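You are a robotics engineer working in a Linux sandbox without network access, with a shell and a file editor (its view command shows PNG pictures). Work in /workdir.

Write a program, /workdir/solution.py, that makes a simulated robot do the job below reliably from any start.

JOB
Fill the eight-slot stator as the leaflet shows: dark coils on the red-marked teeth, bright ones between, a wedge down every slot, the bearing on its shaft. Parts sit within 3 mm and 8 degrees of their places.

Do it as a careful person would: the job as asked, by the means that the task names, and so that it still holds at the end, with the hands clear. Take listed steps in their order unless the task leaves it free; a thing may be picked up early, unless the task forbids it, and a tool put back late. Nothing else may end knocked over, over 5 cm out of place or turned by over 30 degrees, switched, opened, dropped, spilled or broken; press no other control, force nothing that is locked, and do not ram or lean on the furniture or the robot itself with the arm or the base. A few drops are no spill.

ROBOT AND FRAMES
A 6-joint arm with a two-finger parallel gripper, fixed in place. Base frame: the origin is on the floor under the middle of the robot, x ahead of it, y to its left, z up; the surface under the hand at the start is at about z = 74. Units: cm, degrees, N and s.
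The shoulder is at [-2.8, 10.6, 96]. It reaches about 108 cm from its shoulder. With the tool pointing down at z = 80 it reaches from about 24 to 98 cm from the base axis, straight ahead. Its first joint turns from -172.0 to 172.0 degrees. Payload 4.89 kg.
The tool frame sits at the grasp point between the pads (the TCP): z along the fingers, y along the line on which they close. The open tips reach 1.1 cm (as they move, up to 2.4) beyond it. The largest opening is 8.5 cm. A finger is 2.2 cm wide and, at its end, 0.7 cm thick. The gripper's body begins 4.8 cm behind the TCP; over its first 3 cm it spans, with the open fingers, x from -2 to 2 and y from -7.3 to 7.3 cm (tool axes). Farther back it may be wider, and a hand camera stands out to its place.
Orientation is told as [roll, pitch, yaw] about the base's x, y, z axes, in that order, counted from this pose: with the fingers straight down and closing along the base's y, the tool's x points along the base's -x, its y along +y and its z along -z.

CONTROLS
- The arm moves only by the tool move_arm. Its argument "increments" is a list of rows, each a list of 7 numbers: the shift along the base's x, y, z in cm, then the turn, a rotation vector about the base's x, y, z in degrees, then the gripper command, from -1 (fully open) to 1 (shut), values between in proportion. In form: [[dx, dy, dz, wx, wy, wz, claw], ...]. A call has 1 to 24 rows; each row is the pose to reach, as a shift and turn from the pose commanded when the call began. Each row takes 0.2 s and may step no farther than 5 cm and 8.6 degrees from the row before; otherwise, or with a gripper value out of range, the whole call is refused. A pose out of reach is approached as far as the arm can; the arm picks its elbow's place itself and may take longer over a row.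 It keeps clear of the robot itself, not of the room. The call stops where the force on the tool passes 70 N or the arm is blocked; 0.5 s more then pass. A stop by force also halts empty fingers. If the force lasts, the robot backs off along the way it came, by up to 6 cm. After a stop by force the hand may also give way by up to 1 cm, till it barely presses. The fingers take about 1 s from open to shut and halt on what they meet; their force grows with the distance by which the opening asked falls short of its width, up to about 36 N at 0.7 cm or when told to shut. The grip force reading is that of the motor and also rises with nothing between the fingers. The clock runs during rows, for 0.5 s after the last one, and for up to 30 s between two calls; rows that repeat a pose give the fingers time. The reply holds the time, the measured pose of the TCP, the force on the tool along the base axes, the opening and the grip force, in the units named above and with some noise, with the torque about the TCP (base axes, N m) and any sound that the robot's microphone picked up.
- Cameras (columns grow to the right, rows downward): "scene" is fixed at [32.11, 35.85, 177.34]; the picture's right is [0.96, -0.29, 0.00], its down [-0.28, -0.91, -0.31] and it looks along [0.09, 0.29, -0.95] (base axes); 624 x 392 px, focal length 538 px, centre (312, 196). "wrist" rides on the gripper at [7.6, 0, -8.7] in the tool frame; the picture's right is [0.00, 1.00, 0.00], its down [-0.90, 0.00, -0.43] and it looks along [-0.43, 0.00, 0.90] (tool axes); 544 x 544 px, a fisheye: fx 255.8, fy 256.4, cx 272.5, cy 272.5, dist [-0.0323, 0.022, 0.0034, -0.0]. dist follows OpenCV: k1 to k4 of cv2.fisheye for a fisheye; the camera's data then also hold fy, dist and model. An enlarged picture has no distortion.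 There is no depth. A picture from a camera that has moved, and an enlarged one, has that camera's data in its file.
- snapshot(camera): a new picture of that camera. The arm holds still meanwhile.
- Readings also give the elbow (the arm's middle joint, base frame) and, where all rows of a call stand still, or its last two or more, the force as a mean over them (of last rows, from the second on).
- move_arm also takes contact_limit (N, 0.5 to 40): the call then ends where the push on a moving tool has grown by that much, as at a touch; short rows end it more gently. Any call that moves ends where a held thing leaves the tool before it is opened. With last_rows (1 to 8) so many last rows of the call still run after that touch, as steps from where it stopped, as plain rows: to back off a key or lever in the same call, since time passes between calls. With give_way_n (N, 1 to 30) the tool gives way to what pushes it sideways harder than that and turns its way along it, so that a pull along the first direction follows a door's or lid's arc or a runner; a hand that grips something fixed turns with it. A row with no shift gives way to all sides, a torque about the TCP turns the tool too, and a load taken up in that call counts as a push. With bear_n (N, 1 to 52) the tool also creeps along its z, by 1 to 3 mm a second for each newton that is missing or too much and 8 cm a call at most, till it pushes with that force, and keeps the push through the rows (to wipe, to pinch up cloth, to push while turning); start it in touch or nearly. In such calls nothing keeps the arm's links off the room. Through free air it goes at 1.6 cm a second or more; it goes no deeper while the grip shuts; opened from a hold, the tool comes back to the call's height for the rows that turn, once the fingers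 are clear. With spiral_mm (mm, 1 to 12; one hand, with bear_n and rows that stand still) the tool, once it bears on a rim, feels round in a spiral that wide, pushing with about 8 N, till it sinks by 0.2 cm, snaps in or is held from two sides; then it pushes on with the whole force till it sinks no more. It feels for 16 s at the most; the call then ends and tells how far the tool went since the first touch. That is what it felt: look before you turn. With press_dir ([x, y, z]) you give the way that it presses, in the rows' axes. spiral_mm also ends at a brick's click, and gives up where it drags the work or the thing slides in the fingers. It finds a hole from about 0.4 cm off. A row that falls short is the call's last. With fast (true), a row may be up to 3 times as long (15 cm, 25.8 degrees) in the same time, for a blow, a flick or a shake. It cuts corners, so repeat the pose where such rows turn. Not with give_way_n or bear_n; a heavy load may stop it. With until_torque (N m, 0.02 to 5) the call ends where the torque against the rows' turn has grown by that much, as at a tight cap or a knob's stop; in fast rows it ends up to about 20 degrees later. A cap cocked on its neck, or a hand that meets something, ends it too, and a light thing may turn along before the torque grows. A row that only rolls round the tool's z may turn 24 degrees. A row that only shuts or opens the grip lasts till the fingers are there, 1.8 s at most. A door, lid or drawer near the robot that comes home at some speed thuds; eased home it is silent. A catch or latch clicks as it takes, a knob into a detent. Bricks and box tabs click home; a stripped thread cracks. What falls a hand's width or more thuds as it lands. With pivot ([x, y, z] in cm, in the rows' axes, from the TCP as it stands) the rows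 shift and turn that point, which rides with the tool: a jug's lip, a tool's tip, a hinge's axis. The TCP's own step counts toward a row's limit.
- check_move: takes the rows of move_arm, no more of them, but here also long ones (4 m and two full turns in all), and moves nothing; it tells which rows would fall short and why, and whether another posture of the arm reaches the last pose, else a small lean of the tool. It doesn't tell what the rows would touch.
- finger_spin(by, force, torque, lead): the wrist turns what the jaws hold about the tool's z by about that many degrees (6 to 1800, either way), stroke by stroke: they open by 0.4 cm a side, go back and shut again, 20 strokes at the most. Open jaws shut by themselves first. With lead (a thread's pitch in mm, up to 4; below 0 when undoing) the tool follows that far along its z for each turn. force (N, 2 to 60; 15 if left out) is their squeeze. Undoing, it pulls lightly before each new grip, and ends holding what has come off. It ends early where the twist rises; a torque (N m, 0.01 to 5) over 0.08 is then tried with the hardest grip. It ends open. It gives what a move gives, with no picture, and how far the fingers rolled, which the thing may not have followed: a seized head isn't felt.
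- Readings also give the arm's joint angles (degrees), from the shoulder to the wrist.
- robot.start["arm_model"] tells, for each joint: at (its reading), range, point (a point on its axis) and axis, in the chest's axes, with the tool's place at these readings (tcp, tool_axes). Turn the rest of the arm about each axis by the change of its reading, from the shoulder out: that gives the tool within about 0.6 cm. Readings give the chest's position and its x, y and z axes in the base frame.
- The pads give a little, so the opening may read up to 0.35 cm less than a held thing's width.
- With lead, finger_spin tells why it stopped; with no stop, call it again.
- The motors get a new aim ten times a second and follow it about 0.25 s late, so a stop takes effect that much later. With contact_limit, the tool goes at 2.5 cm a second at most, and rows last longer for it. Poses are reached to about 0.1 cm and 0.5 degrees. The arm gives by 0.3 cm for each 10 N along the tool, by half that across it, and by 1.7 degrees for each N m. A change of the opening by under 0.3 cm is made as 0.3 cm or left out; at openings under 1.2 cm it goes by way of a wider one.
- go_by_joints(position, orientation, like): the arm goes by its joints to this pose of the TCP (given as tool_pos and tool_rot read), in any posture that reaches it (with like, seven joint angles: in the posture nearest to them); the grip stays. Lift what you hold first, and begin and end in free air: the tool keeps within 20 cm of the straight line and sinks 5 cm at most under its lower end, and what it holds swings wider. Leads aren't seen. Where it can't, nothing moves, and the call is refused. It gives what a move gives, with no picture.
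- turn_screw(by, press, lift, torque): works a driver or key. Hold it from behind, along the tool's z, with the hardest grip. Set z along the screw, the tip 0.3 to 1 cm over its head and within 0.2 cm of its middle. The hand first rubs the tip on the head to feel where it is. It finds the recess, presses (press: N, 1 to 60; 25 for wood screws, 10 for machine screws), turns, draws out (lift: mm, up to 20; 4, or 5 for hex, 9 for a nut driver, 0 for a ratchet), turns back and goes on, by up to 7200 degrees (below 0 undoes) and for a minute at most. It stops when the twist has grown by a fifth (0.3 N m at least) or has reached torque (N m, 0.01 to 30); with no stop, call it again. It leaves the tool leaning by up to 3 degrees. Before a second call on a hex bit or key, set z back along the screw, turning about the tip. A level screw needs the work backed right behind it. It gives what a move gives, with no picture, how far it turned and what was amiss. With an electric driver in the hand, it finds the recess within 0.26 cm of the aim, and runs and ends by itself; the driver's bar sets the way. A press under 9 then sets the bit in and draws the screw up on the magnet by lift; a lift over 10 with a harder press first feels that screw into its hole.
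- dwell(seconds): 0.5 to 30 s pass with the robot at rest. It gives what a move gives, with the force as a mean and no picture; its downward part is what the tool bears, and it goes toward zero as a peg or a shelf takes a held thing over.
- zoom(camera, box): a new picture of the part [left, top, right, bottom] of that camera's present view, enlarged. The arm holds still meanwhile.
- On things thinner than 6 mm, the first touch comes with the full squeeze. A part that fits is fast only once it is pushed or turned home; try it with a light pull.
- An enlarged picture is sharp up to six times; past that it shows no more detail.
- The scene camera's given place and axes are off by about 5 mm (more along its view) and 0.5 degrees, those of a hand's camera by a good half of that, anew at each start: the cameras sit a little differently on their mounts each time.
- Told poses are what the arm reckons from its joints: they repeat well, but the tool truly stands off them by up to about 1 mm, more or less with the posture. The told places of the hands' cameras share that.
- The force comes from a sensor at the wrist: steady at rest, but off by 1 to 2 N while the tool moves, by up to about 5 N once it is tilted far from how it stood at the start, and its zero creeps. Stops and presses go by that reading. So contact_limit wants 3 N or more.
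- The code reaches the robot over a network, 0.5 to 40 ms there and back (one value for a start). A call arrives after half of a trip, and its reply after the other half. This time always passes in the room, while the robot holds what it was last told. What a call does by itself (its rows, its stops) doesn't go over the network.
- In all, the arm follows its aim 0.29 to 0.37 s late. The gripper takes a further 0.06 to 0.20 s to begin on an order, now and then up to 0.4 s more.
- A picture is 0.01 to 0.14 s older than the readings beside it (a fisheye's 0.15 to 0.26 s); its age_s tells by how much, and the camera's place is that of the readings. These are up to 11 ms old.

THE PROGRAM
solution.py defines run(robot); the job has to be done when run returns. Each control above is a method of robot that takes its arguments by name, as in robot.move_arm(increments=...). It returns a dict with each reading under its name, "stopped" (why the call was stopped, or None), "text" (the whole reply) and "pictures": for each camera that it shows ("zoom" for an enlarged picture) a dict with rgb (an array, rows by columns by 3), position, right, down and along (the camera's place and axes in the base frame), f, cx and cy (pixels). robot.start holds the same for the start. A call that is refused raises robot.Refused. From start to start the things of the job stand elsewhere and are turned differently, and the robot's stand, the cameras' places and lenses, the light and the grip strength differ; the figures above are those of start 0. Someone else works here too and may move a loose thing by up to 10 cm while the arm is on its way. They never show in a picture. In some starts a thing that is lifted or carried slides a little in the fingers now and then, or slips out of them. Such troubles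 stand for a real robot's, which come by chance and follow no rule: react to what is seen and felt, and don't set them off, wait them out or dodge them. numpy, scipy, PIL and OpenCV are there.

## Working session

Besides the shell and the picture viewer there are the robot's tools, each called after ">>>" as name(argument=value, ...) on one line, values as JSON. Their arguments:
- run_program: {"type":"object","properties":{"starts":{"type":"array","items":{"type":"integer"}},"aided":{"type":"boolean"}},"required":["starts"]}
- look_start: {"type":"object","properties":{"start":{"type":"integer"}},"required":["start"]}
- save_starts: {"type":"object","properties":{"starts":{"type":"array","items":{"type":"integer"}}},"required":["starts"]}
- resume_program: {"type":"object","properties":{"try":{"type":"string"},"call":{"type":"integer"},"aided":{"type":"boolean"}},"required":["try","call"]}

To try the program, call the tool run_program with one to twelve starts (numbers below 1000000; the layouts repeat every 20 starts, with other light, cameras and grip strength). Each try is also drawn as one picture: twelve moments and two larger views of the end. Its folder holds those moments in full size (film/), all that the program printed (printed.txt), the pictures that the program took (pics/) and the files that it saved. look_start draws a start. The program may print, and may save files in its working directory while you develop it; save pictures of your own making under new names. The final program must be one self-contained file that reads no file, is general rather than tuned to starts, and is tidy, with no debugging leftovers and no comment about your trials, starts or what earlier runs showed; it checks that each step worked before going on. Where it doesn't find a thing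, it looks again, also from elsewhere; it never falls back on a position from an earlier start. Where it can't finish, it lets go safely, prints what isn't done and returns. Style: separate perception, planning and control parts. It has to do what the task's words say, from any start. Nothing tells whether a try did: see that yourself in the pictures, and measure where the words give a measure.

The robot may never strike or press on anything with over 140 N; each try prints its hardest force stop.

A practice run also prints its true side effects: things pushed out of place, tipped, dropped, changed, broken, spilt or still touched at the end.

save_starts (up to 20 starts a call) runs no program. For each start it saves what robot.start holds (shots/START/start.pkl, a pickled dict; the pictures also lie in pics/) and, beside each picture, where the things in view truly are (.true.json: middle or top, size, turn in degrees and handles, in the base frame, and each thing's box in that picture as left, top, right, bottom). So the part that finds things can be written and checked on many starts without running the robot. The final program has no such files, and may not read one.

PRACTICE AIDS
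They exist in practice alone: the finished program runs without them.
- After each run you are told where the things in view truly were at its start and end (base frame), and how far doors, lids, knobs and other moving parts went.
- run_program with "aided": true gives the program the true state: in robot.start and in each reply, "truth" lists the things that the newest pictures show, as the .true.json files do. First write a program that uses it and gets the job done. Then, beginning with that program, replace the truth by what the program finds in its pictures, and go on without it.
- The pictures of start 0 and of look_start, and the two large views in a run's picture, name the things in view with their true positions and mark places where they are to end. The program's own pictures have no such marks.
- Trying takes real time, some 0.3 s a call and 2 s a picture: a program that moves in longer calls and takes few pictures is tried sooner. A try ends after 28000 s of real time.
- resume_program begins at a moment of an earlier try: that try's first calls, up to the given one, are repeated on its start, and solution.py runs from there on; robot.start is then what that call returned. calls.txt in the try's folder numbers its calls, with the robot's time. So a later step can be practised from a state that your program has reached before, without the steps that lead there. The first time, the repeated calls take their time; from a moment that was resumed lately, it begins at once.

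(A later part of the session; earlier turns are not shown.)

```bash
cd /workdir && sed -n 1,620p final.py
```

```text
"""Fills the eight-slot stator: dark coils, bright coils, wedges, then the bearing.

Lengths are in cm, angles in degrees, forces in N. Poses are 4x4 matrices in the base frame.
The hand's frame has its origin at the TCP, y along the closing line and z from the finger
tips towards the wrist; the hand camera stands on its -x side.
"""
import functools
import itertools
from collections import namedtuple

import cv2
import numpy as np
from scipy.ndimage import map_coordinates
from scipy.optimize import least_squares
from scipy.spatial.transform import Rotation

# ======================================================================================
# Dimensions of the kit and of the hand
# ======================================================================================

TABLE_Z = 74.0
STATOR_HEIGHT = 9.3         # top of the teeth over the table
JIG_FOOT = (5.0, 5.0, 2.5)  # half width, half depth and height of the stator's stand
TRAY_FLOOR = 1.2            # foot of a part in its tray over the table
TRAY_TOP = 2.2
LEAFLET_HEIGHT = 28.0
LEAFLET_LEAN = 13.0

# The bench stands in a corner. Seen from the robot, the walls are this far from the stator.
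BACK_WALL = 38.0
RIGHT_WALL = 55.0
WINDOW_SILL = 5.0           # juts out from the right wall, on the robot's side
KIT_HALF_WIDTH = 40.0       # beyond that, clutter may lie on the bench

HUB_RADIUS = 3.4
LINER_END = 5.24
LINER_HALF_WIDTH = 0.82
TOOTH_TIP = 6.28
TOOTH_HEIGHT = 2.1
GROOVE_RADIUS = 5.43
SHAFT_TOP = 5.2
SHAFT_SHOULDER = 1.2

COIL_HALF = np.array([0.79, 1.315, 2.16])   # along the window's axis, across it, upright
COIL_WINDOW = np.array([0.86, 1.165])
WEDGE_HALF = np.array([1.9, 0.145, 1.6])    # width, thickness, height
WEDGE_HEAD = 1.1
WEDGE_BODY_HALF_WIDTH = 1.69
WEDGE_CHAMFER = 0.3
BEARING_HALF = np.array([1.75, 1.75, 0.55])

MAX_GAP = 8.5
PAD_HALF_WIDTH = 1.1
WRIST_RADIUS = 5.6
LINK_RADIUS = 7.5

UP = np.array([0.0, 0.0, 1.0])


# ======================================================================================
# Geometry
# ======================================================================================

def frame(x=0.0, y=0.0, z=0.0, roll=0.0, pitch=0.0, yaw=0.0):
    pose = np.eye(4)
    pose[:3, :3] = Rotation.from_euler('xyz', [roll, pitch, yaw], degrees=True).as_matrix()
    pose[:3, 3] = x, y, z
    return pose


def twist(step):
    """The pose for a shift and a rotation vector."""
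    pose = np.eye(4)
    pose[:3, :3] = Rotation.from_rotvec(step[3:], degrees=True).as_matrix()
    pose[:3, 3] = step[:3]
    return pose


def untwist(pose):
    return np.r_[pose[:3, 3], Rotation.from_matrix(pose[:3, :3]).as_rotvec(degrees=True)]


def inverse(pose):
    return np.linalg.inv(pose)


def apply(pose, points):
    return np.asarray(points, float) @ pose[:3, :3].T + pose[:3, 3]


def place(pose):
    return pose[:3, 3]


def shifted(pose, by):
    """The pose moved along the base's axes."""
    return frame(*by) @ pose


def blend(start, end, share):
    """The pose that share of the straight, shortest way from one pose to another."""
    return start @ twist(share * untwist(inverse(start) @ end))


def separation(a, b):
    """The distance and the angle between two poses."""
    step = untwist(inverse(a) @ b)
    return np.linalg.norm(step[:3]), np.linalg.norm(step[3:])


def between(start, end, step, turn):
    """Poses on the straight way to `end`, at most `step` cm and `turn` degrees apart."""
    distance, angle = separation(start, end)
    count = max(1, int(np.ceil(max(distance / step, angle / turn))))
    return [blend(start, end, (k + 1) / count) for k in range(count)]


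def heading(vector):
    return np.degrees(np.arctan2(vector[1], vector[0]))


def wrap(angle):
    return (angle + 180.0) % 360.0 - 180.0


def unit(vectors):
    return vectors / (np.linalg.norm(vectors, axis=-1, keepdims=True) + 1e-12)


def tilt(pose):
    return np.degrees(np.arccos(np.clip(pose[2, 2], -1, 1)))


def level_distance(a, b):
    return np.linalg.norm((np.asarray(a) - b)[..., :2], axis=-1)


# ======================================================================================
# Perception: what the things look like
# ======================================================================================

# Each edge is looked for in a mix of log R, G and B that is higher on its inner side.
COPPER, WHITE, RED, RED_TAPE, BAMBOO, SEAL, CREASE = range(7)
CHANNELS = np.array([[0.7, 0.0, -0.7], [0.0, 0.0, 0.7], [0.8, -0.8, 0.0], [1.2, -0.4, 0.0],
                     [-0.4, 1.8, -0.4], [-0.33, -0.33, -0.33], [0.7, 0.7, 0.7]], np.float32)

Edges = namedtuple('Edges', 'point tangent outward channel')


def select(edges, keep):
    return Edges(*(field[keep] for field in edges))


def join(parts):
    return Edges(*(np.concatenate(fields) for fields in zip(*parts)))


def along_outline(corners, spacing):
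    """Evenly spaced points and tangents on a closed polygon."""
    sides = np.roll(corners, -1, axis=0) - corners
    lengths = np.linalg.norm(sides, axis=1)
    ends = np.cumsum(lengths)
    at = np.arange(spacing / 2, ends[-1], spacing)
    side = np.searchsorted(ends, at)
    share = 1 - (ends[side] - at) / lengths[side]
    return corners[side] + share[:, None] * sides[side], unit(sides[side])


class Shape:
    """A thing's edges: the outlines of its convex solids and the marks on its faces."""

    def __init__(self, spacing, inset=0.0, thin=False):
        self.spacing, self.inset, self.thin = spacing, inset, thin
        self.solids = []
        self.marks = []
        self.facing = np.zeros((0, 4))

    def add_solid(self, points, channel):
        self.solids.append((np.array(points, float), channel))

    def add_mark(self, points, tangents, outward, channel, normal, min_facing=0.25):
        """A mark shows where the cosine between its normal and the sight line is enough."""
        count = len(points)
        tangents, outward = (np.broadcast_to(v, (count, 3)) for v in (tangents, outward))
        self.marks.append(Edges(points, tangents, outward, np.full(count, channel)))
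        self.facing = np.vstack([self.facing, np.tile([*normal, min_facing], (count, 1))])

    def add_line(self, start, end, outward, channel, normal, count=None, min_facing=0.25):
        start, end = np.array(start, float), np.array(end, float)
        count = count or max(2, round(np.linalg.norm(end - start) / self.spacing))
        points = start + np.outer((np.arange(count) + 0.5) / count, end - start)
        self.add_mark(points, unit(end - start), outward, channel, normal, min_facing)

    def add_circle(self, centre, radius, channel, inner_side=1, normal=UP):
        turn = np.linspace(0, 2 * np.pi, max(12, round(6.3 * radius / self.spacing)), False)
        radial = np.c_[np.cos(turn), np.sin(turn), 0 * turn]
        self.add_mark(centre + radius * radial, np.cross(UP, radial), inner_side * radial,
                      channel, normal)

    def add_patch(self, pose, x0, x1, half_width, channel):
        """A rectangle that faces up."""
        def line(a, b, outward):
            a, b = np.array(a), np.array(b)
            ends = apply(pose, [a + 0.1 * (b - a), b - 0.1 * (b - a)])
            self.add_line(*ends, pose[:3, :3] @ outward, channel, UP)
        for x, side in ((x0, -1), (x1, 1)):
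            line((x, -half_width, 0), (x, half_width, 0), (side, 0, 0))
            line((x0, side * half_width, 0), (x1, side * half_width, 0), (0, side, 0))

    def edges(self, eye):
        """The edges that show from a point given in the thing's frame."""
        found = []
        if self.marks:
            marks = join(self.marks)
            facing = (unit(eye - marks.point) * self.facing[:, :3]).sum(1)
            found.append(select(marks, facing > self.facing[:, 3]))
        sight = -unit(eye)
        right = unit(np.cross(sight, [0.31, 0.57, 0.76]))
        axes = np.array([right, np.cross(sight, right), sight])

        def flatten(points):
            seen = (points - eye) @ axes.T
            return (100 * seen[:, :2] / seen[:, 2:]).astype(np.float32)

        solids = self.solids
        if self.thin and abs(sight[1]) > 0.75:
            # Seen face on, a thin thing's rim is in shadow and its near face is the outline.
            solids = [(solid[solid[:, 1] * eye[1] > 0], channel) for solid, channel in solids]
        hulls = [solid[cv2.convexHull(flatten(solid), returnPoints=False).ravel()]
                 for solid, _ in solids]
        for hull, (solid, channel) in zip(hulls, solids):
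            points, tangents = along_outline(hull, self.spacing)
            outward = unit(np.cross(tangents, points - eye))
            outward *= np.sign((outward * (points - solid.mean(0))).sum(1))[:, None]
            keep = np.ones(len(points), bool)
            for other in (flatten(h) for h in hulls if h is not hull):
                keep &= [cv2.pointPolygonTest(other, tuple(p.tolist()), False) < 0
                         for p in flatten(points + 0.03 * outward)]
            found.append(select(Edges(points, tangents, outward,
                                      np.full(len(points), channel)), keep))
        return join(found)


def mirrored(points):
    """The points with all their mirror images in x and y."""
    return [np.multiply(p, (sx, sy, 1)) for p in points for sx in (-1, 1) for sy in (-1, 1)]


def stator_shape(liners=True, red_marks=True):
    """Origin on the axis, level with the top of the teeth; x along a red-marked tooth."""
    shape = Shape(0.3)
    for tooth in range(8):
        pose = frame(yaw=45 * tooth)
        if liners:
            shape.add_patch(pose, HUB_RADIUS, LINER_END, LINER_HALF_WIDTH, WHITE)
        if red_marks and tooth % 2 == 0:
            shape.add_patch(pose, 5.902, 6.215, 0.606, RED)
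            shape.add_circle(apply(pose, (2.744, 0, 0)), 0.476, RED)
    return shape


def coil_shape(tape):
    """Origin in the middle of the window, x along the window's axis."""
    shape = Shape(0.15, inset=0.2)
    half, corner, fillet = COIL_HALF, 0.68, 0.27
    quarter = np.radians(np.linspace(0, 90, 7))
    body = []
    for a, b, side in itertools.product(quarter, quarter, (-1, 1)):
        radius = corner - fillet + fillet * np.cos(b)
        body.append((half[0] - fillet + fillet * np.sin(b), half[1] - corner + radius * np.cos(a),
                     side * (half[2] - corner + radius * np.sin(a))))
    shape.add_solid(mirrored(body), COPPER)
    face, top = half[0] + 0.01, half[2] + 0.04
    wide, high = COIL_WINDOW
    for end, side in itertools.product((-1, 1), repeat=2):
        shape.add_line((-0.45, 0.2 * side, top * end), (0.45, 0.2 * side, top * end),
                       (0, side, 0), tape, (0, 0, end))
        shape.add_line(*[(face * side, y, half[2] * end) for y in (-0.16, 0.16)],
                       (side, 0, 0), tape, (0.6 * -side, 0, 0.8 * end), 5, 0.75)
        shape.add_line((face * side, -0.16, high * end), (face * side, 0.16, high * end),
                       (0, 0, -end), tape, (side, 0, 0), 5)
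        for edge in (-1, 1):
            ends = [(face * side, 0.235 * edge, z * end) for z in (1.3, 1.75)]
            shape.add_line(*ends, (0, edge, 0), tape, (side, 0, 0))
            # The window is bounded by the near or the far rim of each wall.
            ends = [(0.67 * side * edge, wide * end, z) for z in (-0.8, 0.8)]
            shape.add_line(*ends, (0, -end, 0), COPPER, (0.93 * side, 0.37 * end * edge, 0),
                           min_facing=0.9)
    return shape


def wedge_shape():
    """Origin in the middle of the wedge, y across its thickness, the broad head up."""
    shape = Shape(0.1, inset=0.14, thin=True)
    width, thick, top = WEDGE_HALF
    body, shoulder = WEDGE_BODY_HALF_WIDTH, top - WEDGE_HEAD
    shape.add_solid(mirrored([(width, thick, top), (width, thick, shoulder)]), BAMBOO)
    shape.add_solid(mirrored([(body, thick, shoulder), (body, thick, WEDGE_CHAMFER - top),
                              (body - WEDGE_CHAMFER, thick, -top)]), BAMBOO)
    for side in (-1, 1):
        shape.add_line((width * side, -0.09, top), (width * side, 0.09, top), (side, 0, 0),
                       CREASE, (side, 0, 0), 3)
    return shape


def bearing_shape():
    """Origin in the middle of the bearing; its mark is the dark seal between the steel rings."""
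    shape = Shape(0.2, inset=0.2)
    top = BEARING_HALF[2] * UP
    shape.add_circle(top, 1.46, SEAL)
    shape.add_circle(top, 1.06, SEAL, inner_side=-1)
    return shape


# ======================================================================================
# Perception: pictures, searching and fitting
# ======================================================================================

Fit = namedtuple('Fit', 'pose support')
Match = namedtuple('Match', 'edges pixel normal found')


class View:
    """A picture with the pose and lens of its camera (x right, y down, z along the sight)."""

    def __init__(self, rgb, pose, focal, centre, distortion=None):
        self.rgb, self.pose = rgb, pose
        self.focal, self.centre, self.distortion = np.array(focal), np.array(centre), distortion
        self.hand = None

    @classmethod
    def of(cls, picture):
        pose = np.eye(4)
        axes = np.column_stack([picture[key] for key in ('right', 'down', 'along')])
        pose[:3, :3] = Rotation.from_matrix(axes).as_matrix()
        pose[:3, 3] = picture['position']
        return cls(picture['rgb'], pose, (picture['f'], picture.get('fy', picture['f'])),
                   (picture['cx'], picture['cy']),
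                   picture['dist'] if picture.get('model') == 'fisheye' else None)

    def project(self, points, pose=None):
        pose = self.pose if pose is None else pose
        seen = (np.asarray(points, float) - place(pose)) @ pose[:3, :3]
        flat, depth = seen[..., :2], seen[..., 2:]
        if self.distortion is None:
            return self.centre + self.focal * flat / np.maximum(depth, 1e-3)
        angle = np.arctan2(np.linalg.norm(flat, axis=-1, keepdims=True), depth)
        bent = angle * (1 + sum(k * angle ** (2 * i + 2) for i, k in enumerate(self.distortion)))
        return self.centre + self.focal * bent * unit(flat)

    def shows(self, pixels, margin=0):
        size = np.array(self.rgb.shape[1::-1])
        return ((pixels >= margin) & (pixels <= size - 1 - margin)).all(-1)

    def colours(self, pixels):
        rows_columns = [pixels[..., 1], pixels[..., 0]]
        return np.stack([map_coordinates(self.rgb[..., c], rows_columns, np.float32, 1, 'nearest')
                         for c in range(3)], -1)

    def plan(self, centre, half, scale):
        """The picture redrawn as seen straight down, at `scale` pixels a cm at centre's height."""
        middle = round(half * scale)
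        steps = np.arange(-middle, middle + 1) / scale
        x, y = np.meshgrid(steps, -steps)
        pixels = self.project(np.dstack([x, y, 0 * x]) + centre).astype(np.float32)
        eye = place(self.pose)
        excess = self.focal[0] / np.linalg.norm(eye - centre) / scale
        source = cv2.GaussianBlur(self.rgb, (0, 0), 0.4 * excess) if excess > 1.5 else self.rgb
        rgb = cv2.remap(source, pixels, None, cv2.INTER_LINEAR)
        offset = (eye - centre)[:2] * (scale, -scale)
        return View(rgb, frame(*eye, roll=180), [scale * (eye[2] - centre[2])] * 2, middle + offset)

    def ground(self, pixels, z):
        """The points at height z that the pixels of an undistorted picture show."""
        flat = (np.asarray(pixels) - self.centre) / self.focal
        rays = np.concatenate([flat, np.ones_like(flat[..., :1])], -1) @ self.pose[:3, :3].T
        return place(self.pose) + rays * (z - self.pose[2, 3]) / rays[..., 2:]


def log_colour(rgb):
    return np.log(rgb.astype(np.float32) + 10)


def visible_edges(view, shape, pose, floor):
    """A thing's edges above the height `floor`, with their pixels and outward normals."""
    edges = shape.edges(apply(inverse(pose), place(view.pose)))
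    edges = select(edges, apply(pose, edges.point)[:, 2] > floor)
    pixel, ahead, out = (view.project(apply(pose, edges.point + 0.01 * step))
                         for step in (0, edges.tangent, edges.outward))
    normal = unit((ahead - pixel)[:, ::-1] * (1, -1))
    normal *= np.sign((normal * (out - pixel)).sum(1))[:, None]
    return edges, pixel, normal


def direction_weights(normal):
    """Weights that keep one long straight edge from outvoting the short ones across it."""
    alike = (normal @ normal.T) ** 8
    weights = alike.sum(1) ** -0.7
    return weights / max(weights.sum(), 1e-9)


def match_edges(view, shape, pose, reach, floor):
    """Looks for each edge within `reach` cm across its expected place."""
    edges, pixel, normal = visible_edges(view, shape, pose, floor)
    scale = view.focal[0] / np.linalg.norm(place(pose) - place(view.pose))
    span = max(reach * scale, 2.0) + 2.5
    inside = view.shows(pixel, span)
    edges, pixel, normal = select(edges, inside), pixel[inside], normal[inside]
    steps = np.arange(-round(2 * span), round(2 * span) + 1) / 2
    line = pixel[:, None] + steps[:, None] * normal[:, None]
    sideways = normal[:, None, ::-1] * (1, -1)
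    profile = sum(view.colours(line + k * sideways) for k in (-1.5, 0, 1.5)) / 3
    level = np.einsum('nsc,nc->ns', log_colour(profile), CHANNELS[edges.channel])
    drop = level[:, :-6] - level[:, 6:]
    drop = np.where(edges.channel[:, None] == CREASE, np.abs(drop), drop)
    steps, rows = steps[3:-3], np.arange(len(pixel))
    peak = (drop * (1 - 0.4 * (steps / span) ** 2)).argmax(1)
    found = (drop[rows, peak] > 0.1) & (peak > 0) & (peak < len(steps) - 1)
    change = np.linalg.norm(profile[:, 2:-4] - profile[:, 4:-2], axis=2)
    change *= np.abs(steps - steps[peak, None]) <= 2
    change = np.maximum(change - 0.5 * change.max(1, keepdims=True), 0)
    offset = (change @ steps) / (change.sum(1) + 1e-9)
    return Match(edges, pixel + offset[:, None] * normal, normal, found)


def misfit(view, match, pose, camera=None):
    """How many pixels each edge lies off the place where it was found."""
    pixel = view.project(apply(pose, match.edges.point), camera)
    return ((pixel - match.pixel) * match.normal).sum(1)


def support(view, shape, pose, floor=-np.inf, tolerance=0.04):
    """The share of a thing's edges that the picture bears out."""
    match = match_edges(view, shape, pose, 1.5 * tolerance, floor)
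    if len(match.found) < 12:
        return 0.0
    scale = view.focal[0] / np.linalg.norm(place(pose) - place(view.pose))
    close = np.abs(misfit(view, match, pose)) < max(tolerance * scale, 1.0)
    return float(direction_weights(match.normal) @ (match.found & close))


def tint(view, shape, pose, channel, floor=-np.inf):
    """The logarithms of red over green and of green over blue just inside some edges."""
    edges, _, _ = visible_edges(view, shape, pose, floor)
    edges = select(edges, edges.channel == channel)
    inside = view.project(apply(pose, edges.point - shape.inset * edges.outward))
    if not len(inside):
        return np.full(2, np.nan)
    return np.median(-np.diff(log_colour(view.colours(inside))), axis=0)


def fit(views, shape, guess, spread, floor=-np.inf, reaches=(0.3, 0.2, 0.12, 0.06, 0.04)):
    """Refines a pose; `spread` tells how far it may be off along and about its own axes."""
    spread = np.array(spread, float)
    step = np.zeros(6)
    probes = np.diag([1e-3, 1e-3, 1e-3, 1e-2, 1e-2, 1e-2])
    for reach in reaches:
        matches = [match_edges(view, shape, guess @ twist(step), reach, floor) for view in views]
        if sum(match.found.sum() for match in matches) < 8:
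            return Fit(guess, 0.0)
        shares = np.concatenate([direction_weights(m.normal) * m.found for m in matches])
        width = np.concatenate([
            np.full(len(m.found), max(0.6, 0.25 * reach * view.focal[0]
                                      / np.linalg.norm(place(guess) - place(view.pose))))
            for view, m in zip(views, matches)])

        def errors(at):
            pose = guess @ twist(at)
            return np.concatenate([misfit(v, m, pose) for v, m in zip(views, matches)])

        error = errors(step)
        slope = np.column_stack([(errors(step + p) - error) / p.max() for p in probes]) * spread
        scaled = start = step / spread
        for _ in range(6):
            left = error + slope @ (scaled - start)
            weighted = slope.T * (30 * shares / (width ** 2 + left ** 2))
            stiffness = weighted @ slope + np.eye(6)
            scaled = scaled - np.linalg.solve(stiffness, weighted @ left + scaled)
        step = scaled * spread
    pose = guess @ twist(step)
    if len(views) == 1:
        return Fit(pose, support(views[0], shape, pose, floor))
    # The arm stands up to a millimetre off its told pose, so each view gets that much slack.
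    slack = (0.04, 0.04, 0.04, 0.2, 0.2, 0.2)
    return Fit(pose, np.mean([fit([v], shape, pose, slack, floor, (0.1, 0.05))[1] for v in views]))


def edge_responses(rgb, channel):
    """For each of 16 directions, how clearly the channel falls that way near each pixel."""
    level = cv2.GaussianBlur(log_colour(rgb) @ CHANNELS[channel], (0, 0), 0.7)
    gx, gy = (cv2.Sobel(level, -1, dx, 1 - dx) / 8 for dx in (1, 0))
    known = cv2.erode(rgb.max(2), np.ones((5, 5), np.uint8)) > 0
    responses = []
    for turn in np.arange(16) * np.pi / 8:
        c, s = np.float32(np.cos(turn)), np.float32(np.sin(turn))
        fall = -(c * gx + s * gy) - 1.2 * np.abs(c * gy - s * gx)
        response = np.clip(fall / 0.08, 0, 1) * known
        responses.append(0.5 * response + 0.5 * cv2.dilate(response, np.ones((3, 3), np.uint8)))
    return responses


def spot(view, shape, attitudes, centre, half, scale, floor=-np.inf, least=0.4, apart=1.5):
    """Searches a level square for a thing in any of the attitudes; the best places come first."""
    border = round(7 * scale)
    plan = view.plan(centre, half + 7, scale)
    size = plan.rgb.shape[0] - 2 * border
    tile = round(9 * scale) if shape.solids else size
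    best = np.zeros((size, size), np.float32)
    which = np.zeros((size, size), int)
    responses = {}
    for top, left in itertools.product(range(0, size, tile), repeat=2):
        area = np.s_[top:top + tile, left:left + tile]
        rows, columns = best[area].shape
        if not plan.rgb[border:, border:][area].any():
            continue
        middle = np.array([left + columns / 2, top + rows / 2]) + border
        for index, attitude in enumerate(attitudes):
            pose = shifted(attitude, plan.ground(middle, centre[2]))
            edges, pixel, normal = visible_edges(plan, shape, pose, floor)
            corner = np.rint(np.clip(pixel - middle, -border, border)).astype(int) + border
            way = np.rint(np.arctan2(normal[:, 1], normal[:, 0]) * 8 / np.pi).astype(int) % 16
            score = np.zeros((rows, columns), np.float32)
            for (x, y), channel, k, weight in zip(corner + (left, top), edges.channel, way,
                                                  direction_weights(normal)):
                if channel not in responses:
                    responses[channel] = edge_responses(plan.rgb, channel)
                score += np.float32(weight) * responses[channel][k][y:y + rows, x:x + columns]
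            which[area][score > best[area]] = index
            np.maximum(best[area], score, out=best[area])
    window = np.ones((2 * round(apart * scale) + 1,) * 2, np.uint8)
    peaks = np.argwhere((best >= cv2.dilate(best, window)) & (best > least))
    found = [Fit(shifted(attitudes[which[y, x]], plan.ground((x + border, y + border), centre[2])),
                 float(best[y, x])) for y, x in peaks]
    return sorted(found, key=lambda f: -f.support)



# ======================================================================================
# Perception: the stator and the parts
# ======================================================================================

# A stance is a way to lie: the direction in the part that points up, the turn after which it
# looks the same, and how far it may be tilted from that. A kind's plain `rests` are listed from
# the handiest on, `jams` are how it sticks askew in a pocket and `leans` are all other stances.
# `alike` are its symmetries, and `sure` is the support that proves it is there.
Stance = namedtuple('Stance', 'up period play')
Kind = namedtuple('Kind', 'name shape half tints rests jams leans alike sure')
Part = namedtuple('Part', 'kind pose support')


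def leaning_stances(wanted, count=80):
    """Stances spread evenly over the wanted upward directions."""
    z = 1 - (2 * np.arange(count) + 1) / count
    around = np.arange(count) * np.pi * (3 - np.sqrt(5))
    ups = np.c_[np.sqrt(1 - z * z) * np.cos(around), np.sqrt(1 - z * z) * np.sin(around), z]
    return [Stance(up, 360, 12.0) for up in ups if wanted(*up)]


def coil_kind(name, tape, tints):
    return Kind(name, coil_shape(tape), COIL_HALF, tints,
                [Stance(up, 180, 0.3) for up in np.eye(3)[[2, 0, 1]]], [],
                leaning_stances(lambda x, y, z: x > -0.1 and z > -0.1),
                [frame(roll=roll, yaw=yaw) for roll in (0, 180) for yaw in (0, 180)], 0.55)


# Tints: for a kind of edge, the ranges of log(red / green) and log(green / blue) inside it.
DARK_COIL = coil_kind('dark coil', RED_TAPE,
                      {COPPER: ((0.45, 1.6), (-0.1, 1.0)), RED_TAPE: ((0.65, 2.0), (-0.4, 0.6))})
BRIGHT_COIL = coil_kind('bright coil', WHITE,
                        {COPPER: ((0.25, 0.85), (0.3, 1.3)), WHITE: ((-0.2, 0.4), (-0.2, 0.5))})
WEDGE = Kind('wedge', wedge_shape(), WEDGE_HALF, {BAMBOO: ((-0.1, 0.35), (0.15, 0.8))},
             [Stance(UP, 180, 0.3), Stance((1, 0, 0.117), 360, 0.3), Stance((0, 1, 0), 360, 0.3),
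              Stance((0, 1e-6, -1), 180, 0.3)], [Stance((0.4, 0, 0.92), 360, 6.0)],
             leaning_stances(lambda x, y, z: y > -0.1), [frame(yaw=0), frame(yaw=180)], 0.68)
BEARING = Kind('bearing', bearing_shape(), BEARING_HALF, {SEAL: ((-0.3, 0.3), (-0.3, 0.3))},
               [Stance(UP, 1, 4.0)], [Stance((0, 0.3, 1), 360, 8.0)],
               [Stance((0, side, 1), 360, 12.0) for side in (0.8, 1.7)],
               [frame(yaw=yaw) for yaw in range(0, 360, 45)], 0.55)
COILS = (DARK_COIL, BRIGHT_COIL)
KINDS = (*COILS, WEDGE, BEARING)
STATOR = stator_shape()
LINERS = stator_shape(red_marks=False)
RED_MARKS = stator_shape(liners=False)


def best_of(fits):
    return max(fits, key=lambda found: found.support, default=None)


def spot_stator(views):
    """The stator's rough pose from wide pictures, or None."""
    attitudes = [frame(yaw=yaw) for yaw in range(0, 45, 5)]
    centre = np.array([50.0, 30.0, TABLE_Z + STATOR_HEIGHT])
    return best_of(found for view in views
                   for found in spot(view, LINERS, attitudes, centre, 65, 4, least=0.5, apart=8))


def fit_stator(view, near):
    """The stator's pose in one close picture, with x along a red tooth, or None."""
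    attitudes = [frame(yaw=yaw) for yaw in range(0, 90, 3)]
    rough = best_of(spot(view, STATOR, attitudes, near, 3.5, 8, least=0.3))
    if rough is None:
        return None
    found = best_of(fit([view], STATOR, rough.pose @ frame(yaw=yaw), (1, 1, 1, 2, 2, 3),
                        reaches=(0.5, 0.3, 0.2, 0.1, 0.05)) for yaw in (0, 45))
    return found if found.support > 0.5 else None


def refit_stator(view, last, within):
    """The stator's pose from its red marks, at most `within` cm from the last one, or None."""
    attitudes = [frame(yaw=heading(last[:, 0]) + turn) for turn in range(-42, 45, 3)]
    rough = best_of(spot(view, RED_MARKS, attitudes, place(last), within, 8, least=0.3))
    found = rough and fit([view], RED_MARKS, rough.pose, (0.5, 0.5, 1e-3, 1e-3, 1e-3, 3.0))
    return found.pose if found and found.support > 0.35 else None


def follow_stator(view, last):
    """The stator's pose, close to the last one, from those marks that show past the hand."""
    return fit([view], STATOR, last, (0.2, 0.2, 1e-3, 1e-3, 1e-3, 1.5),
               reaches=(0.25, 0.15, 0.08, 0.05))
```

```bash
cd /workdir && sed -n 620,1180p final.py
```

```text
               reaches=(0.25, 0.15, 0.08, 0.05))


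def calibrate(views, fits):
    """The stator's pose and the camera's offset on its mount that agree with all the views.

    Each view may stand a little off its told pose. The third result is the most that any of
    them has to, as a multiple of what is usual for the arm.
    """
    mount_play, arm_play = np.repeat((0.25, 0.2), 3), np.repeat((0.03, 0.1), 3)
    matches = [match_edges(view, STATOR, found.pose, 0.06, -np.inf)
               for view, found in zip(views, fits)]

    def poses(values):
        return fits[0].pose @ twist(values[:6]), twist(mount_play * values[6:12])

    def errors(values):
        stator, offset = poses(values)
        misfits = []
        for view, found, match, own in zip(views, fits, matches, values[12:].reshape(-1, 6)):
            quarters = round(heading((inverse(stator) @ found.pose)[:, 0]) / 90)
            pose, camera = stator @ frame(yaw=90 * quarters), offset @ twist(arm_play * own)
            misfits.append(misfit(view, match, pose, view.pose @ camera)[match.found])
        slant = np.degrees(stator[2, :2]) / 0.05
        return np.concatenate([*misfits, slant, values[6:]])

    values = least_squares(errors, np.zeros(12 + 6 * len(views))).x
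    stator, offset = poses(values)
    return frame(*place(stator), yaw=heading(stator[:, 0])), offset, np.abs(values[12:]).max()


def find_leaflet(view, middle):
    """The foot of the leaflet near a point on the table: its frame, x away, and half its width."""
    scale = 2
    plan = view.plan(middle, 36, scale)
    red, _, blue = np.moveaxis(log_colour(plan.rgb), 2, 0)
    points = plan.ground(np.dstack(np.meshgrid(*map(np.arange, blue.shape))), middle[2]) - middle
    usual = np.median(blue[np.linalg.norm(points, axis=2) < 17])
    pale = (blue > usual + 0.5) & (red - blue < 0.33) & (np.linalg.norm(points, axis=2) > 11)
    pale = cv2.morphologyEx(pale.astype(np.uint8), cv2.MORPH_CLOSE, np.ones((3, 3), np.uint8))
    count, labels, stats, _ = cv2.connectedComponentsWithStats(pale)
    areas = stats[1:, cv2.CC_STAT_AREA] / scale ** 2
    if count < 2 or areas.max() < 40:
        return None
    points = points[labels == 1 + areas.argmax()]
    foot = max((frame(yaw=yaw) for yaw in range(0, 360, 2)),
               key=lambda turn: (points @ turn[:3, 0]).min())
    away, along, _ = (points @ foot[:3, :3]).T
    return (shifted(foot, middle) @ frame(away.min(), (along.max() + along.min()) / 2),
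            np.ptp(along) / 2 + 2)


def attitude_of(stance):
    attitude = np.eye(4)
    attitude[:3, :3] = Rotation.align_vectors([UP], [stance.up])[0].as_matrix()
    return attitude


def half_height(kind, pose):
    up = np.abs(pose[2, :3])
    if kind is BEARING:
        up = np.array([np.hypot(*up[:2]), 0.0, up[2]])
    return up @ kind.half


def foot_of(part):
    return place(part.pose) - half_height(part.kind, part.pose) * UP


def pocket_top(kind, pose):
    """Up to where a part may be hidden in a tray."""
    height = half_height(kind, pose)
    return pose[2, 3] - height + TRAY_TOP - TRAY_FLOOR if height > 1.5 else -np.inf


def lies_flat(part):
    return part.kind is WEDGE and abs(part.pose[2, 1]) > 0.985


def find_parts(views, kind, stances, foot, half, scale, least):
    """The parts resting near `foot` on which two views agree; the surest come first."""
    parts, shape = [], kind.shape
    for stance in stances:
        attitude = attitude_of(stance)
        middle = foot + half_height(kind, attitude) * UP
        floor = pocket_top(kind, shifted(attitude, middle))
        spread = np.r_[0.5, 0.5, 0.5, np.maximum(8 * np.abs(attitude[2, :3]), stance.play)]
        attitudes = [frame(yaw=yaw) @ attitude for yaw in range(0, stance.period, 10)]
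        hints = spot(views[0], shape, attitudes, middle, half, scale, floor)
        for hint in hints[:max(1, round(0.6 * half))]:
            if half > 5:
                closer = spot(views[0], shape, attitudes, place(hint.pose), 0.8, 16, floor, 0)
                hint = best_of(closer) or hint
            sight = place(views[0].pose) - place(hint.pose)
            guess = max((shifted(hint.pose, sight / sight[2] * rise)
                         for rise in np.arange(-1.6, 1.9, 0.2)),
                        key=lambda at: support(views[1], shape, at, pocket_top(kind, at), 0.12))
            hidden = pocket_top(kind, guess)
            found = fit(views, shape, guess, spread, hidden)
            if (found.support >= least and found.pose[2, 3] > guess[2, 3] - 0.6
                    and tints_suit(views[0], kind, found.pose, hidden)):
                parts.append(Part(kind, *found))
    return distinct(parts)


def tints_suit(view, kind, pose, floor=-np.inf):
    return all(low <= value <= high for channel, ranges in kind.tints.items()
               for value, (low, high) in zip(tint(view, kind.shape, pose, channel, floor), ranges))


def is_clear(part):
    """Whether a part shows better than a chance meeting of other things' edges does."""
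    return part.support > part.kind.sure + 0.12


def apart(thing, others, distance=2.0):
    return all(np.linalg.norm(place(thing.pose) - place(other.pose)) > distance for other in others)


def distinct(parts):
    """The parts without those that are only weaker readings of another."""
    kept = []
    for part in sorted(parts, key=lambda p: -p.support):
        if apart(part, kept):
            kept.append(part)
    return kept


def measure_part(views, hint, wanted):
    """The wanted part near a hint from two close views, lying plainly, askew or leaning."""
    def best_in(stances, scale, least):
        return best_of(filter(wanted, find_parts(views, kind, stances, foot, 2.0, scale, least)))

    def better(best, other, margin):
        if other is None or best is None:
            return best or other
        both_flat = lies_flat(best) and lies_flat(other)
        return other if other.support > best.support + margin and not both_flat else best

    kind, foot = hint.kind, foot_of(hint)
    best = best_in(kind.rests + kind.jams, 16, 0.4)
    if best:
        floor = pocket_top(kind, best.pose)
        askew = fit(views, kind.shape, best.pose, (0.4, 0.4, 0.4, 6.0, 6.0, 6.0), floor)
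        best = better(best, Part(kind, *askew), 0.06)
    if best is None or best.support < kind.sure + 0.18:
        best = better(best, best_in(kind.leans, 12, 0.5), 0.08)
    return best


def measure_hold(view, kind, hold):
    """How a part sits in the fingers, and whether it has slid or swung between them."""
    def refine(guess, slide, swing):
        axes = np.abs(guess[:3, :3].T)
        spread = np.r_[axes @ (slide, 0.05, slide), axes @ (0.5, swing, 0.5)]
        return fit([view], kind.shape, view.hand @ guess, spread, reaches=(0.2, 0.12, 0.06, 0.04))

    sight = unit(place(hold) - place(inverse(view.hand) @ view.pose))
    across = np.cross(sight, (0, 1, 0))
    unmoved = shifted(hold, -place(hold))
    trials = [frame(*(place(hold) + side * across + depth * sight), pitch=swing) @ unmoved
              for side in np.arange(-1.4, 1.5, 0.2) for depth in (-0.4, 0.3, 1.0)
              for swing in range(-28, 29, 7)]
    trials.sort(key=lambda trial: -support(view, kind.shape, view.hand @ trial, tolerance=0.1))
    kept = refine(hold, 0.06, 4.0 if kind is BEARING else 1.5)
    moved = best_of(refine(trial, 0.4, 6.0) for trial in trials[:4])
    slid = moved.support > max(kept.support + 0.12, 0.4)
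    # One view of a thin part hints that it has slid, but does not tell how it sits now.
    best = moved if slid and not kind.shape.thin else kept
    return (inverse(view.hand) @ best.pose if best.support > 0.3 else hold), slid


def measure_seating(views, seat):
    """How far the part on a seat stands out from it, or None if no such part is there."""
    kind = seat.kind
    if kind is WEDGE:
        floor, spread, farthest, least = 0.55, (0.25, 0.1, 0.3, 2.0, 2.0, 2.0), 2.2, 0.58
    elif kind is BEARING:
        floor, spread, farthest, least = -1.0, (0.06, 0.06, 0.3, 1.0, 1.0, 3.0), 4.1, 0.45
    else:
        floor, spread, farthest, least = 1.1, (0.3, 0.05, 0.05, 1.5, 1.5, 3.0), 2.1, 0.35
    floor += seat.pose[2, 3]
    sag = 0.1 if kind in COILS else 0.0
    guesses = [shifted(seat.pose, out * seat.way - sag * UP) for out in np.arange(0, farthest, 0.4)]
    best = best_of(fit(views, kind.shape, guess, spread, floor) for guess in guesses)
    if kind is WEDGE and best.support < 0.85:
        cocked = best_of(fit(views, kind.shape, guess @ frame(slide, pitch=pitch),
                             (0.4, 0.15, 0.3, 3.0, 6.0, 3.0), floor)
                         for guess in guesses[2:] for pitch in (-18, 18) for slide in (-0.3, 0.3))
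        best = cocked if cocked.support > best.support + 0.1 else best
    if best.support < least or not tints_suit(views[0], kind, best.pose, floor):
        return None
    corners = mirrored([kind.half * (1, 0.8, 1)]) if kind.half is COIL_HALF else [0 * UP]
    seen, home = ((apply(pose, corners) @ seat.way).max() for pose in (best.pose, seat.pose))
    return seen - home


class Eyes:
    """Takes pictures and keeps the hand camera's calibration."""

    def __init__(self, robot, hand):
        self.robot, self.hand = robot, hand
        self.first = [View.of(picture) for picture in robot.start['pictures'].values()]
        self.lens = View.of(robot.start['pictures']['wrist'])
        self.mount = inverse(hand.pose) @ self.lens.pose
        self.offset, self.bias = np.eye(4), np.zeros(3)
        self.readings = []

    def own(self, picture):
        view = View.of(picture)
        self.readings.append((self.hand.pose, place(view.pose) - place(self.hand.pose)))
        told = shifted(view.pose, -self.bias)
        view.hand, view.pose = told @ inverse(self.mount), told @ self.offset
        return view

    def align(self):
        """Finds by how much the camera's told places stand off the hand's told poses."""
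        terms = np.vstack([np.c_[hand[:3, :3], np.eye(3, 2)] for hand, _ in self.readings])
        told = np.concatenate([camera for _, camera in self.readings])
        solved = np.linalg.lstsq(terms, told, rcond=None)[0]
        self.mount[:3, 3], self.bias[:2] = solved[:3], solved[3:]

    def wide(self):
        return self.own(self.robot.snapshot(camera='wrist')['pictures']['wrist'])

    def scene(self):
        return View.of(self.robot.snapshot(camera='scene')['pictures']['scene'])

    def close(self, point, radius):
        """An enlarged picture of the surroundings of a point."""
        camera = self.hand.pose @ self.mount @ self.offset
        middle = self.lens.project(point, camera)
        half = self.lens.focal[0] * np.arctan2(radius, np.linalg.norm(point - place(camera)))
        size = self.lens.rgb.shape[0]
        middle = np.clip(middle, half, size - half)
        box = [int(round(edge)) for edge in np.r_[middle - half, middle + half]]
        return self.own(self.robot.zoom(camera='wrist', box=box)['pictures']['zoom'])


# ======================================================================================
# Planning: reach and free room
# ======================================================================================

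class Arm:
    """The arm's kinematics, from the model that the robot gives."""

    MARGIN = 12.0       # degrees kept from each joint's limits

    def __init__(self, start):
        model = start['arm_model']
        chest = frame(*start['chest position'])
        chest[:3, :3] = np.transpose(start['chest axes'])
        limits = np.array(model['range'])
        used = limits[:, 1] > limits[:, 0]
        self.points = apply(chest, model['point'])[used]
        self.axes = unit(np.array(model['axis']) @ chest[:3, :3].T)[used]
        self.home = np.array(model['at'])[used]
        self.low, self.high = (limits[used] + (self.MARGIN, -self.MARGIN)).T
        self.tool = frame(*start['tool_pos'], *start['tool_rot'])
        self.base = self.points[0]

    def forward(self, joints):
        """The hand's pose, and the joints' places and axes."""
        turns = Rotation.from_rotvec(self.axes * (joints - self.home)[:, None], degrees=True)
        chain, axes, points = np.eye(4), [], []
        for turn, axis, point in zip(turns.as_matrix(), self.axes, self.points):
            axes.append(chain[:3, :3] @ axis)
            points.append(apply(chain, point))
            link = np.eye(4)
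            link[:3, :3], link[:3, 3] = turn, point - turn @ point
            chain = chain @ link
        return chain @ self.tool, np.array(points), np.array(axes)

    def bearing_of(self, pose):
        return heading(place(pose) - self.base)

    def guess(self, pose):
        """Rough joint angles for a hand that points down."""
        joints = self.home.copy()
        swing = wrap(self.bearing_of(pose) - self.bearing_of(self.tool))
        joints[0] += swing
        joints[-1] = wrap(joints[-1] + swing - heading(pose[:, 1]) + heading(self.tool[:, 1]))
        return joints

    def solve(self, pose):
        """The joint angles for a pose in the arm's present posture, or None."""
        joints = self.guess(pose)
        for _ in range(18):
            now, points, axes = self.forward(joints)
            error = np.r_[place(pose) - place(now), untwist(pose @ inverse(now))[3:]]
            if np.abs(error).max() < 0.05:
                return np.r_[joints[:-1], wrap(joints[-1])]
            slope = np.c_[np.radians(np.cross(axes, place(now) - points)), axes].T
            change = np.linalg.solve(slope.T @ slope + 1e-4 * np.eye(6), slope.T @ error)
            joints += change / max(1.0, np.abs(change).max() / 20)
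        return None

    def links(self, pose):
        """Points along the forearm and the wrist for a pose, or None if it is out of reach."""
        joints = self.solve(pose)
        if joints is None or (joints < self.low).any() or (joints > self.high).any():
            return None
        _, _, elbow, first, second, _ = self.forward(joints)[1]
        return np.vstack([np.linspace(elbow, first, 5), second])

    def turn_between(self, start, goal):
        """The turn about the vertical that leads to `goal` within the wrist's range."""
        first, last = (self.guess(pose) if joints is None else joints
                       for pose, joints in ((p, self.solve(p)) for p in (start, goal)))
        change = last - first
        return change[0] - change[-1]


def tip_length(gap):
    """How far the finger tips reach beyond the TCP; they swing on links 5.6 cm long."""
    return np.sqrt(5.6 ** 2 - (gap / 2 - 0.66) ** 2) - 3.2


def tip_corners(gap):
    return np.array(mirrored([(PAD_HALF_WIDTH, gap / 2, -tip_length(gap))]))


@functools.lru_cache(maxsize=None)
def hand_outline(gap):
    """Points on the fingers, the gripper, the wrist and the hand camera."""
    inner, tip, links = gap / 2, -tip_length(gap), 6.2 + gap / 8
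    profile = np.array([(tip, PAD_HALF_WIDTH, inner, inner + 0.7),
                        (tip + 1.0, PAD_HALF_WIDTH, inner, inner + 0.7),
                        (tip + 1.1, PAD_HALF_WIDTH, inner, inner + 1.35),
                        (1.0, 1.4, inner, inner + 1.8), (3.0, 1.8, inner, inner + 2.6),
                        (4.8, 2.0, 0.0, links), (7.7, 2.0, 0.0, links)])
    points = []
    for z in np.r_[tip + np.arange(0, 3.4, 0.55), np.arange(2.2, 8, 1.4)]:
        wide, near, far = (np.interp(z, profile[:, 0], profile[:, k]) for k in (1, 2, 3))
        across = np.linspace(near, far, 6 if z > 4 else 3)
        points += [(x, y, z) for x in (0.25 * wide, wide) for y in across]
    rings = [(3.8, 7.8), (WRIST_RADIUS + 1, 28)]
    rings += [(WRIST_RADIUS, z) for z in (7.8, 8.8, 9.8, 10.8, 12, 14, 16, 18, 21, 24)]
    points += [(radius * np.cos(turn), radius * np.sin(turn), z)
               for radius, z in rings for turn in np.radians(range(7, 90, 15))]
    camera = itertools.product(np.linspace(-10, -3, 7), np.linspace(-2.5, 2.5, 5), (8, 10, 12))
    return np.vstack([mirrored(points), list(camera)])


# A box whose upright edges are rounded by `radius`, which adds to its width.
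Box = namedtuple('Box', 'pose half radius')


def distance_to(box, points):
    beyond = np.maximum(np.abs(apply(inverse(box.pose), points)) - box.half, 0)
    level = np.maximum(np.linalg.norm(beyond[:, :2], axis=1) - box.radius, 0)
    return np.hypot(level, beyond[:, 2]).min()


class Room:
    """What the hand has to keep clear of."""

    SUNK = 0.45     # the tops of things on which parts lie count as this much lower

    def __init__(self, stator, bench):
        self.bench, self.table = bench, bench[2, 3]
        self.walls = [Box(bench @ frame(BACK_WALL + 50), (50, 200, 200), 0.0),
                      Box(bench @ frame(0, -RIGHT_WALL - 50), (200, 50, 200), 0.0),
                      Box(bench @ frame(-72, -RIGHT_WALL, 23), (50, WINDOW_SILL, 2), 0.0),
                      Box(bench @ frame(0, KIT_HALF_WIDTH + 50), (50, 50, 6), 0.0)]
        self.leaflet, self.trays, self.parts, self.seated = [], [], [], []
        self.touched, self.barred = [], []
        self.set_stator(stator)

    def set_stator(self, stator):
        foot = stator @ frame(z=-STATOR_HEIGHT)
        self.stator, self.middle = stator, place(foot)
        core = (TOOTH_HEIGHT - self.SUNK) / 2
        self.work = [Box(stator @ frame(z=core - TOOTH_HEIGHT), (0, 0, core), TOOTH_TIP + 0.1),
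                     Box(stator, (0, 0, SHAFT_TOP), 0.8), Box(foot, (3.3, 3.3, 7.0), 0.0),
                     Box(foot, JIG_FOOT - self.SUNK * UP, 0.0)]

    def add_leaflet(self, foot, half_width):
        depth = 12.0
        pose = foot @ frame(pitch=LEAFLET_LEAN) @ frame(depth, 0, LEAFLET_HEIGHT / 2)
        self.leaflet = [Box(pose, (depth, half_width, LEAFLET_HEIGHT / 2), 0.0)]

    def add_tray(self, parts):
        """The tray that holds these parts upright."""
        points = np.float32([place(part.pose)[:2] for part in parts
                             if abs(foot_of(part)[2] - self.table - TRAY_FLOOR) < 0.5])
        if len(points) >= 4:
            centre, size, yaw = cv2.minAreaRect(points)
            half = (*(np.array(size) / 2 + 3.0), TRAY_TOP - self.SUNK)
            self.trays.append(Box(frame(*centre, self.table, yaw=yaw), half, 0.0))

    def add_touch(self, hand, gap):
        """Remembers that something stands under the finger tips."""
        self.touched += [Box(hand @ frame(0, side * (gap / 2 + 0.35), -tip_length(gap) - 1.0),
                             (0.6, 0.1, 1.0), 0.0) for side in (-1, 1)]

    def forget(self, part):
        self.parts = [other for other in self.parts if other is not part]

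    def may_hold(self, part):
        """Whether a part can really be where it seems to be."""
        return (foot_of(part)[2] > self.table - 0.8
                and all(distance_to(box, [place(part.pose)]) > 0.3 for box in self.leaflet))

    def hides(self, part, eye):
        """Whether the stator stands between a camera and a part."""
        sight = place(part.pose) + np.outer(np.arange(0, 20, 0.5), unit(eye - place(part.pose)))
        return distance_to(self.work[0]._replace(radius=LINER_END), sight) == 0

    def admits_links(self, points):
        return all(distance_to(box, points) > LINK_RADIUS
                   for box in self.walls + self.leaflet + self.work)

    def is_barred(self, hand):
        """Whether the arm was stopped on its way to a pose much like this one."""
        return any((np.array(separation(hand, pose)) < (within, 20)).all()
                   for pose, within in self.barred)

    def hop_for(self, part):
        in_pocket = abs(foot_of(part)[2] - self.table - TRAY_FLOOR) < 0.6
        return LONG_HOP if in_pocket or self.is_on_stator(part) else SHORT_HOP

    def is_on_stator(self, part):
        return foot_of(part)[2] > self.table + 6

    def is_fenced(self, seat):
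        return any(fences(slot, seat) for slot in self.seated)

    def distance(self, points, at_work=False):
        """How far the points are from all that stands on the table."""
        boxes = self.walls + self.leaflet + self.trays + self.touched + self.work[3 * at_work:]
        boxes += [Box(part.pose, np.maximum(part.kind.half - 0.15, 0), 0.0)
                  for part in self.parts + ([] if at_work else self.seated)]
        return min(distance_to(box, points) for box in boxes)

    def clearance(self, hand, gap, load=(), at_work=False):
        outline = hand_outline(round(gap, 1))
        points = apply(hand, np.vstack([outline, np.reshape(load, (-1, 3))]))
        spare = np.where(outline[:, 2] < 0, self.SUNK, -0.5)
        heights = points[:len(outline), 2] - self.table + spare
        return min(heights.min(), self.distance(points, at_work))


# ======================================================================================
# Planning: seats, grasps and routes
# ======================================================================================

# A part goes to its seat against the direction `way`; `mouth` cm out it may first touch, and
# `wait` leads from the seat to where it is held up for a last look. `outward` is radial.
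Seat = namedtuple('Seat', 'name kind pose way mouth wait outward')
# A grip closes from `gap` to `width` along one axis of the part, which then sits at `hold`;
# the last `hop` cm of the way to it lead straight down.
Grip = namedtuple('Grip', 'pose axis gap width hold hop')
Plan = namedtuple('Plan', 'grip hold seat alike')

SPARE = 1.0         # how much wider than a part the fingers open
DRAG = 5.5          # how far a part that cannot be gripped is drawn along
LONG_HOP, SHORT_HOP = 1.5, 0.6      # out of a tray's pocket, and under an overhang
LEANS = [0] + [side * lean for lean in (8, 16, 24, 30, 38, 46, 54, 62, 69) for side in (-1, 1)]


def seats_of(stator):
    seats = []
    for index in range(8):
        tooth = stator @ frame(yaw=45 * index)
        home = tooth @ frame(HUB_RADIUS + COIL_HALF[0], 0, -TOOTH_HEIGHT / 2)
        way = tooth[:3, 0]
        seats.append(Seat(f'tooth {index + 1}', BRIGHT_COIL if index % 2 else DARK_COIL, home,
                          way, TOOTH_TIP - HUB_RADIUS, 3.8 * way + 3.0 * UP, way))
        slot = tooth @ frame(yaw=22.5)
        home = slot @ frame(GROOVE_RADIUS, 0, WEDGE_HEAD - WEDGE_HALF[2], yaw=90)
        seats.append(Seat(f'slot {index + 1}', WEDGE, home, UP, 3.0, 4.8 * UP, slot[:3, 0]))
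    home = stator @ frame(z=SHAFT_SHOULDER + BEARING_HALF[2])
    mouth = SHAFT_TOP - SHAFT_SHOULDER
    return seats + [Seat('the shaft', BEARING, home, UP, mouth, 5.8 * UP, 0 * UP)]


def fences(slot, tooth):
    """Whether these are the seats of a wedge and of a coil that it holds in."""
    return slot.kind is WEDGE and tooth.kind in COILS and not apart(slot, [tooth], 3.0)


def table_seat(kind, pose):
    return Seat(None, kind, pose, UP, 0.0, 3.0 * UP, 0 * UP)


def hand_around(point, closing, lean, depth, width):
    """The hand's pose with `point` amid its pads, `depth` cm over their lowest corner."""
    pose = frame(*point)
    ahead = unit(np.cross(closing, UP))
    pose[:3, :3] = np.column_stack([ahead, closing, np.cross(ahead, closing)])
    slope, side = max(np.tan(np.radians(abs(lean))), 1e-6), 1 if lean >= 0 else -1
    chord = depth * slope, max(-depth / slope,
                               depth * slope - 2 * PAD_HALF_WIDTH / np.cos(np.radians(lean)))
    return (pose @ frame(-side * np.mean(chord), 0, -depth, pitch=lean)
            @ frame(-side * PAD_HALF_WIDTH, 0, tip_length(width)))


def grips_on(part, aside=0.0, skew=0.0, low=0.0, spare=SPARE, hop=LONG_HOP):
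    """The ways to grip a part: closing along one of its level axes and leaning about that.

    In a tight spot the pads may be `aside` of the middle, by that share of the way to the
    part's end, and `skew` degrees off square, so that shutting turns the part. A wedge that
    leans on something may be taken by its edges, `low` cm under its middle.
    """
    kind, pose = part.kind, part.pose
    height = half_height(kind, pose)
    if kind is BEARING:
        ways = [(1, (pose @ frame(yaw=yaw))[:3, 1]) for yaw in range(0, 360, 15)]
    else:
        ways = [(axis, side * pose[:3, axis]) for axis in range(3) for side in (-1, 1)]
    flattest = min(abs(closing[2]) for _, closing in ways)
    for axis, closing in ways:
        if abs(closing[2]) > flattest + 0.2:
            continue
        width, ahead = 2 * kind.half[axis], unit(np.cross(closing, UP))
        if kind is WEDGE and axis == 1:
            upward = unit(UP - closing[2] * closing)
            point, depth = place(pose) + (height - 0.75) / upward[2] * upward, 0.75
        elif kind is WEDGE and low:
            along = pose[:3, 2 - axis]
            point, depth = place(pose) - np.sign(along[2]) * low * along, 0.45
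            width = width if axis else WEDGE_HALF[0] + WEDGE_BODY_HALF_WIDTH
        elif kind is WEDGE:
            point, depth = apply(pose, (0, 0, 0 if axis == 2 else 1.15)), 0.45
        else:
            point, depth = place(pose) + 0.8 * (height > 2) * UP, 1.2
        above_foot = point[2] - foot_of(part)[2] - abs(closing[2]) * kind.half[axis]
        depth = max(0.1, min(depth, above_foot - min(0.2, 0.2 * height)))
        extent = max((np.abs(ahead @ pose[:3, :3]) * kind.half).max(), 1.4 * bool(low))
        point = point + aside * extent * ahead
        turn = frame(*point, yaw=skew) @ frame(*-point)
        slant = np.radians(abs(skew))
        gap = width / np.cos(slant) + 2 * PAD_HALF_WIDTH * np.tan(slant) + spare
        for lean in LEANS:
            hand = hand_around(point, closing, lean, depth, width)
            yield Grip(turn @ hand, axis, gap, width, inverse(hand) @ pose, hop)


def all_grips_on(part, hop):
    """The plain grips, then ever more awkward ones."""
    for skew in (0, 14, -14, 28, -28)[:1 if part.kind is BEARING else None]:
        for aside in (0, 0.35, -0.35, 0.7, -0.7)[:3 if part.kind is BEARING else None]:
            yield from grips_on(part, aside, skew, 0, 0.7 * SPARE, hop)
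    if part.kind is WEDGE and not lies_flat(part):
        for aside, low in itertools.product((0, 0.35, -0.35, 0.7, -0.7), (0.6, 1.1)):
            yield from grips_on(part, aside, 0, low, SPARE, hop)


def approach_to(grasp, hop):
    """The poses from which the hand goes down to a grasp, and through which it leaves."""
    above = shifted(grasp, hop * UP)
    return above @ frame(z=5.5 - hop), above


def hand_at_seat(plan):
    return plan.seat.pose @ plan.alike @ inverse(plan.hold)


def corners_of(kind, pose):
    return apply(pose, kind.half * list(itertools.product((-1, 1), repeat=3)))
```

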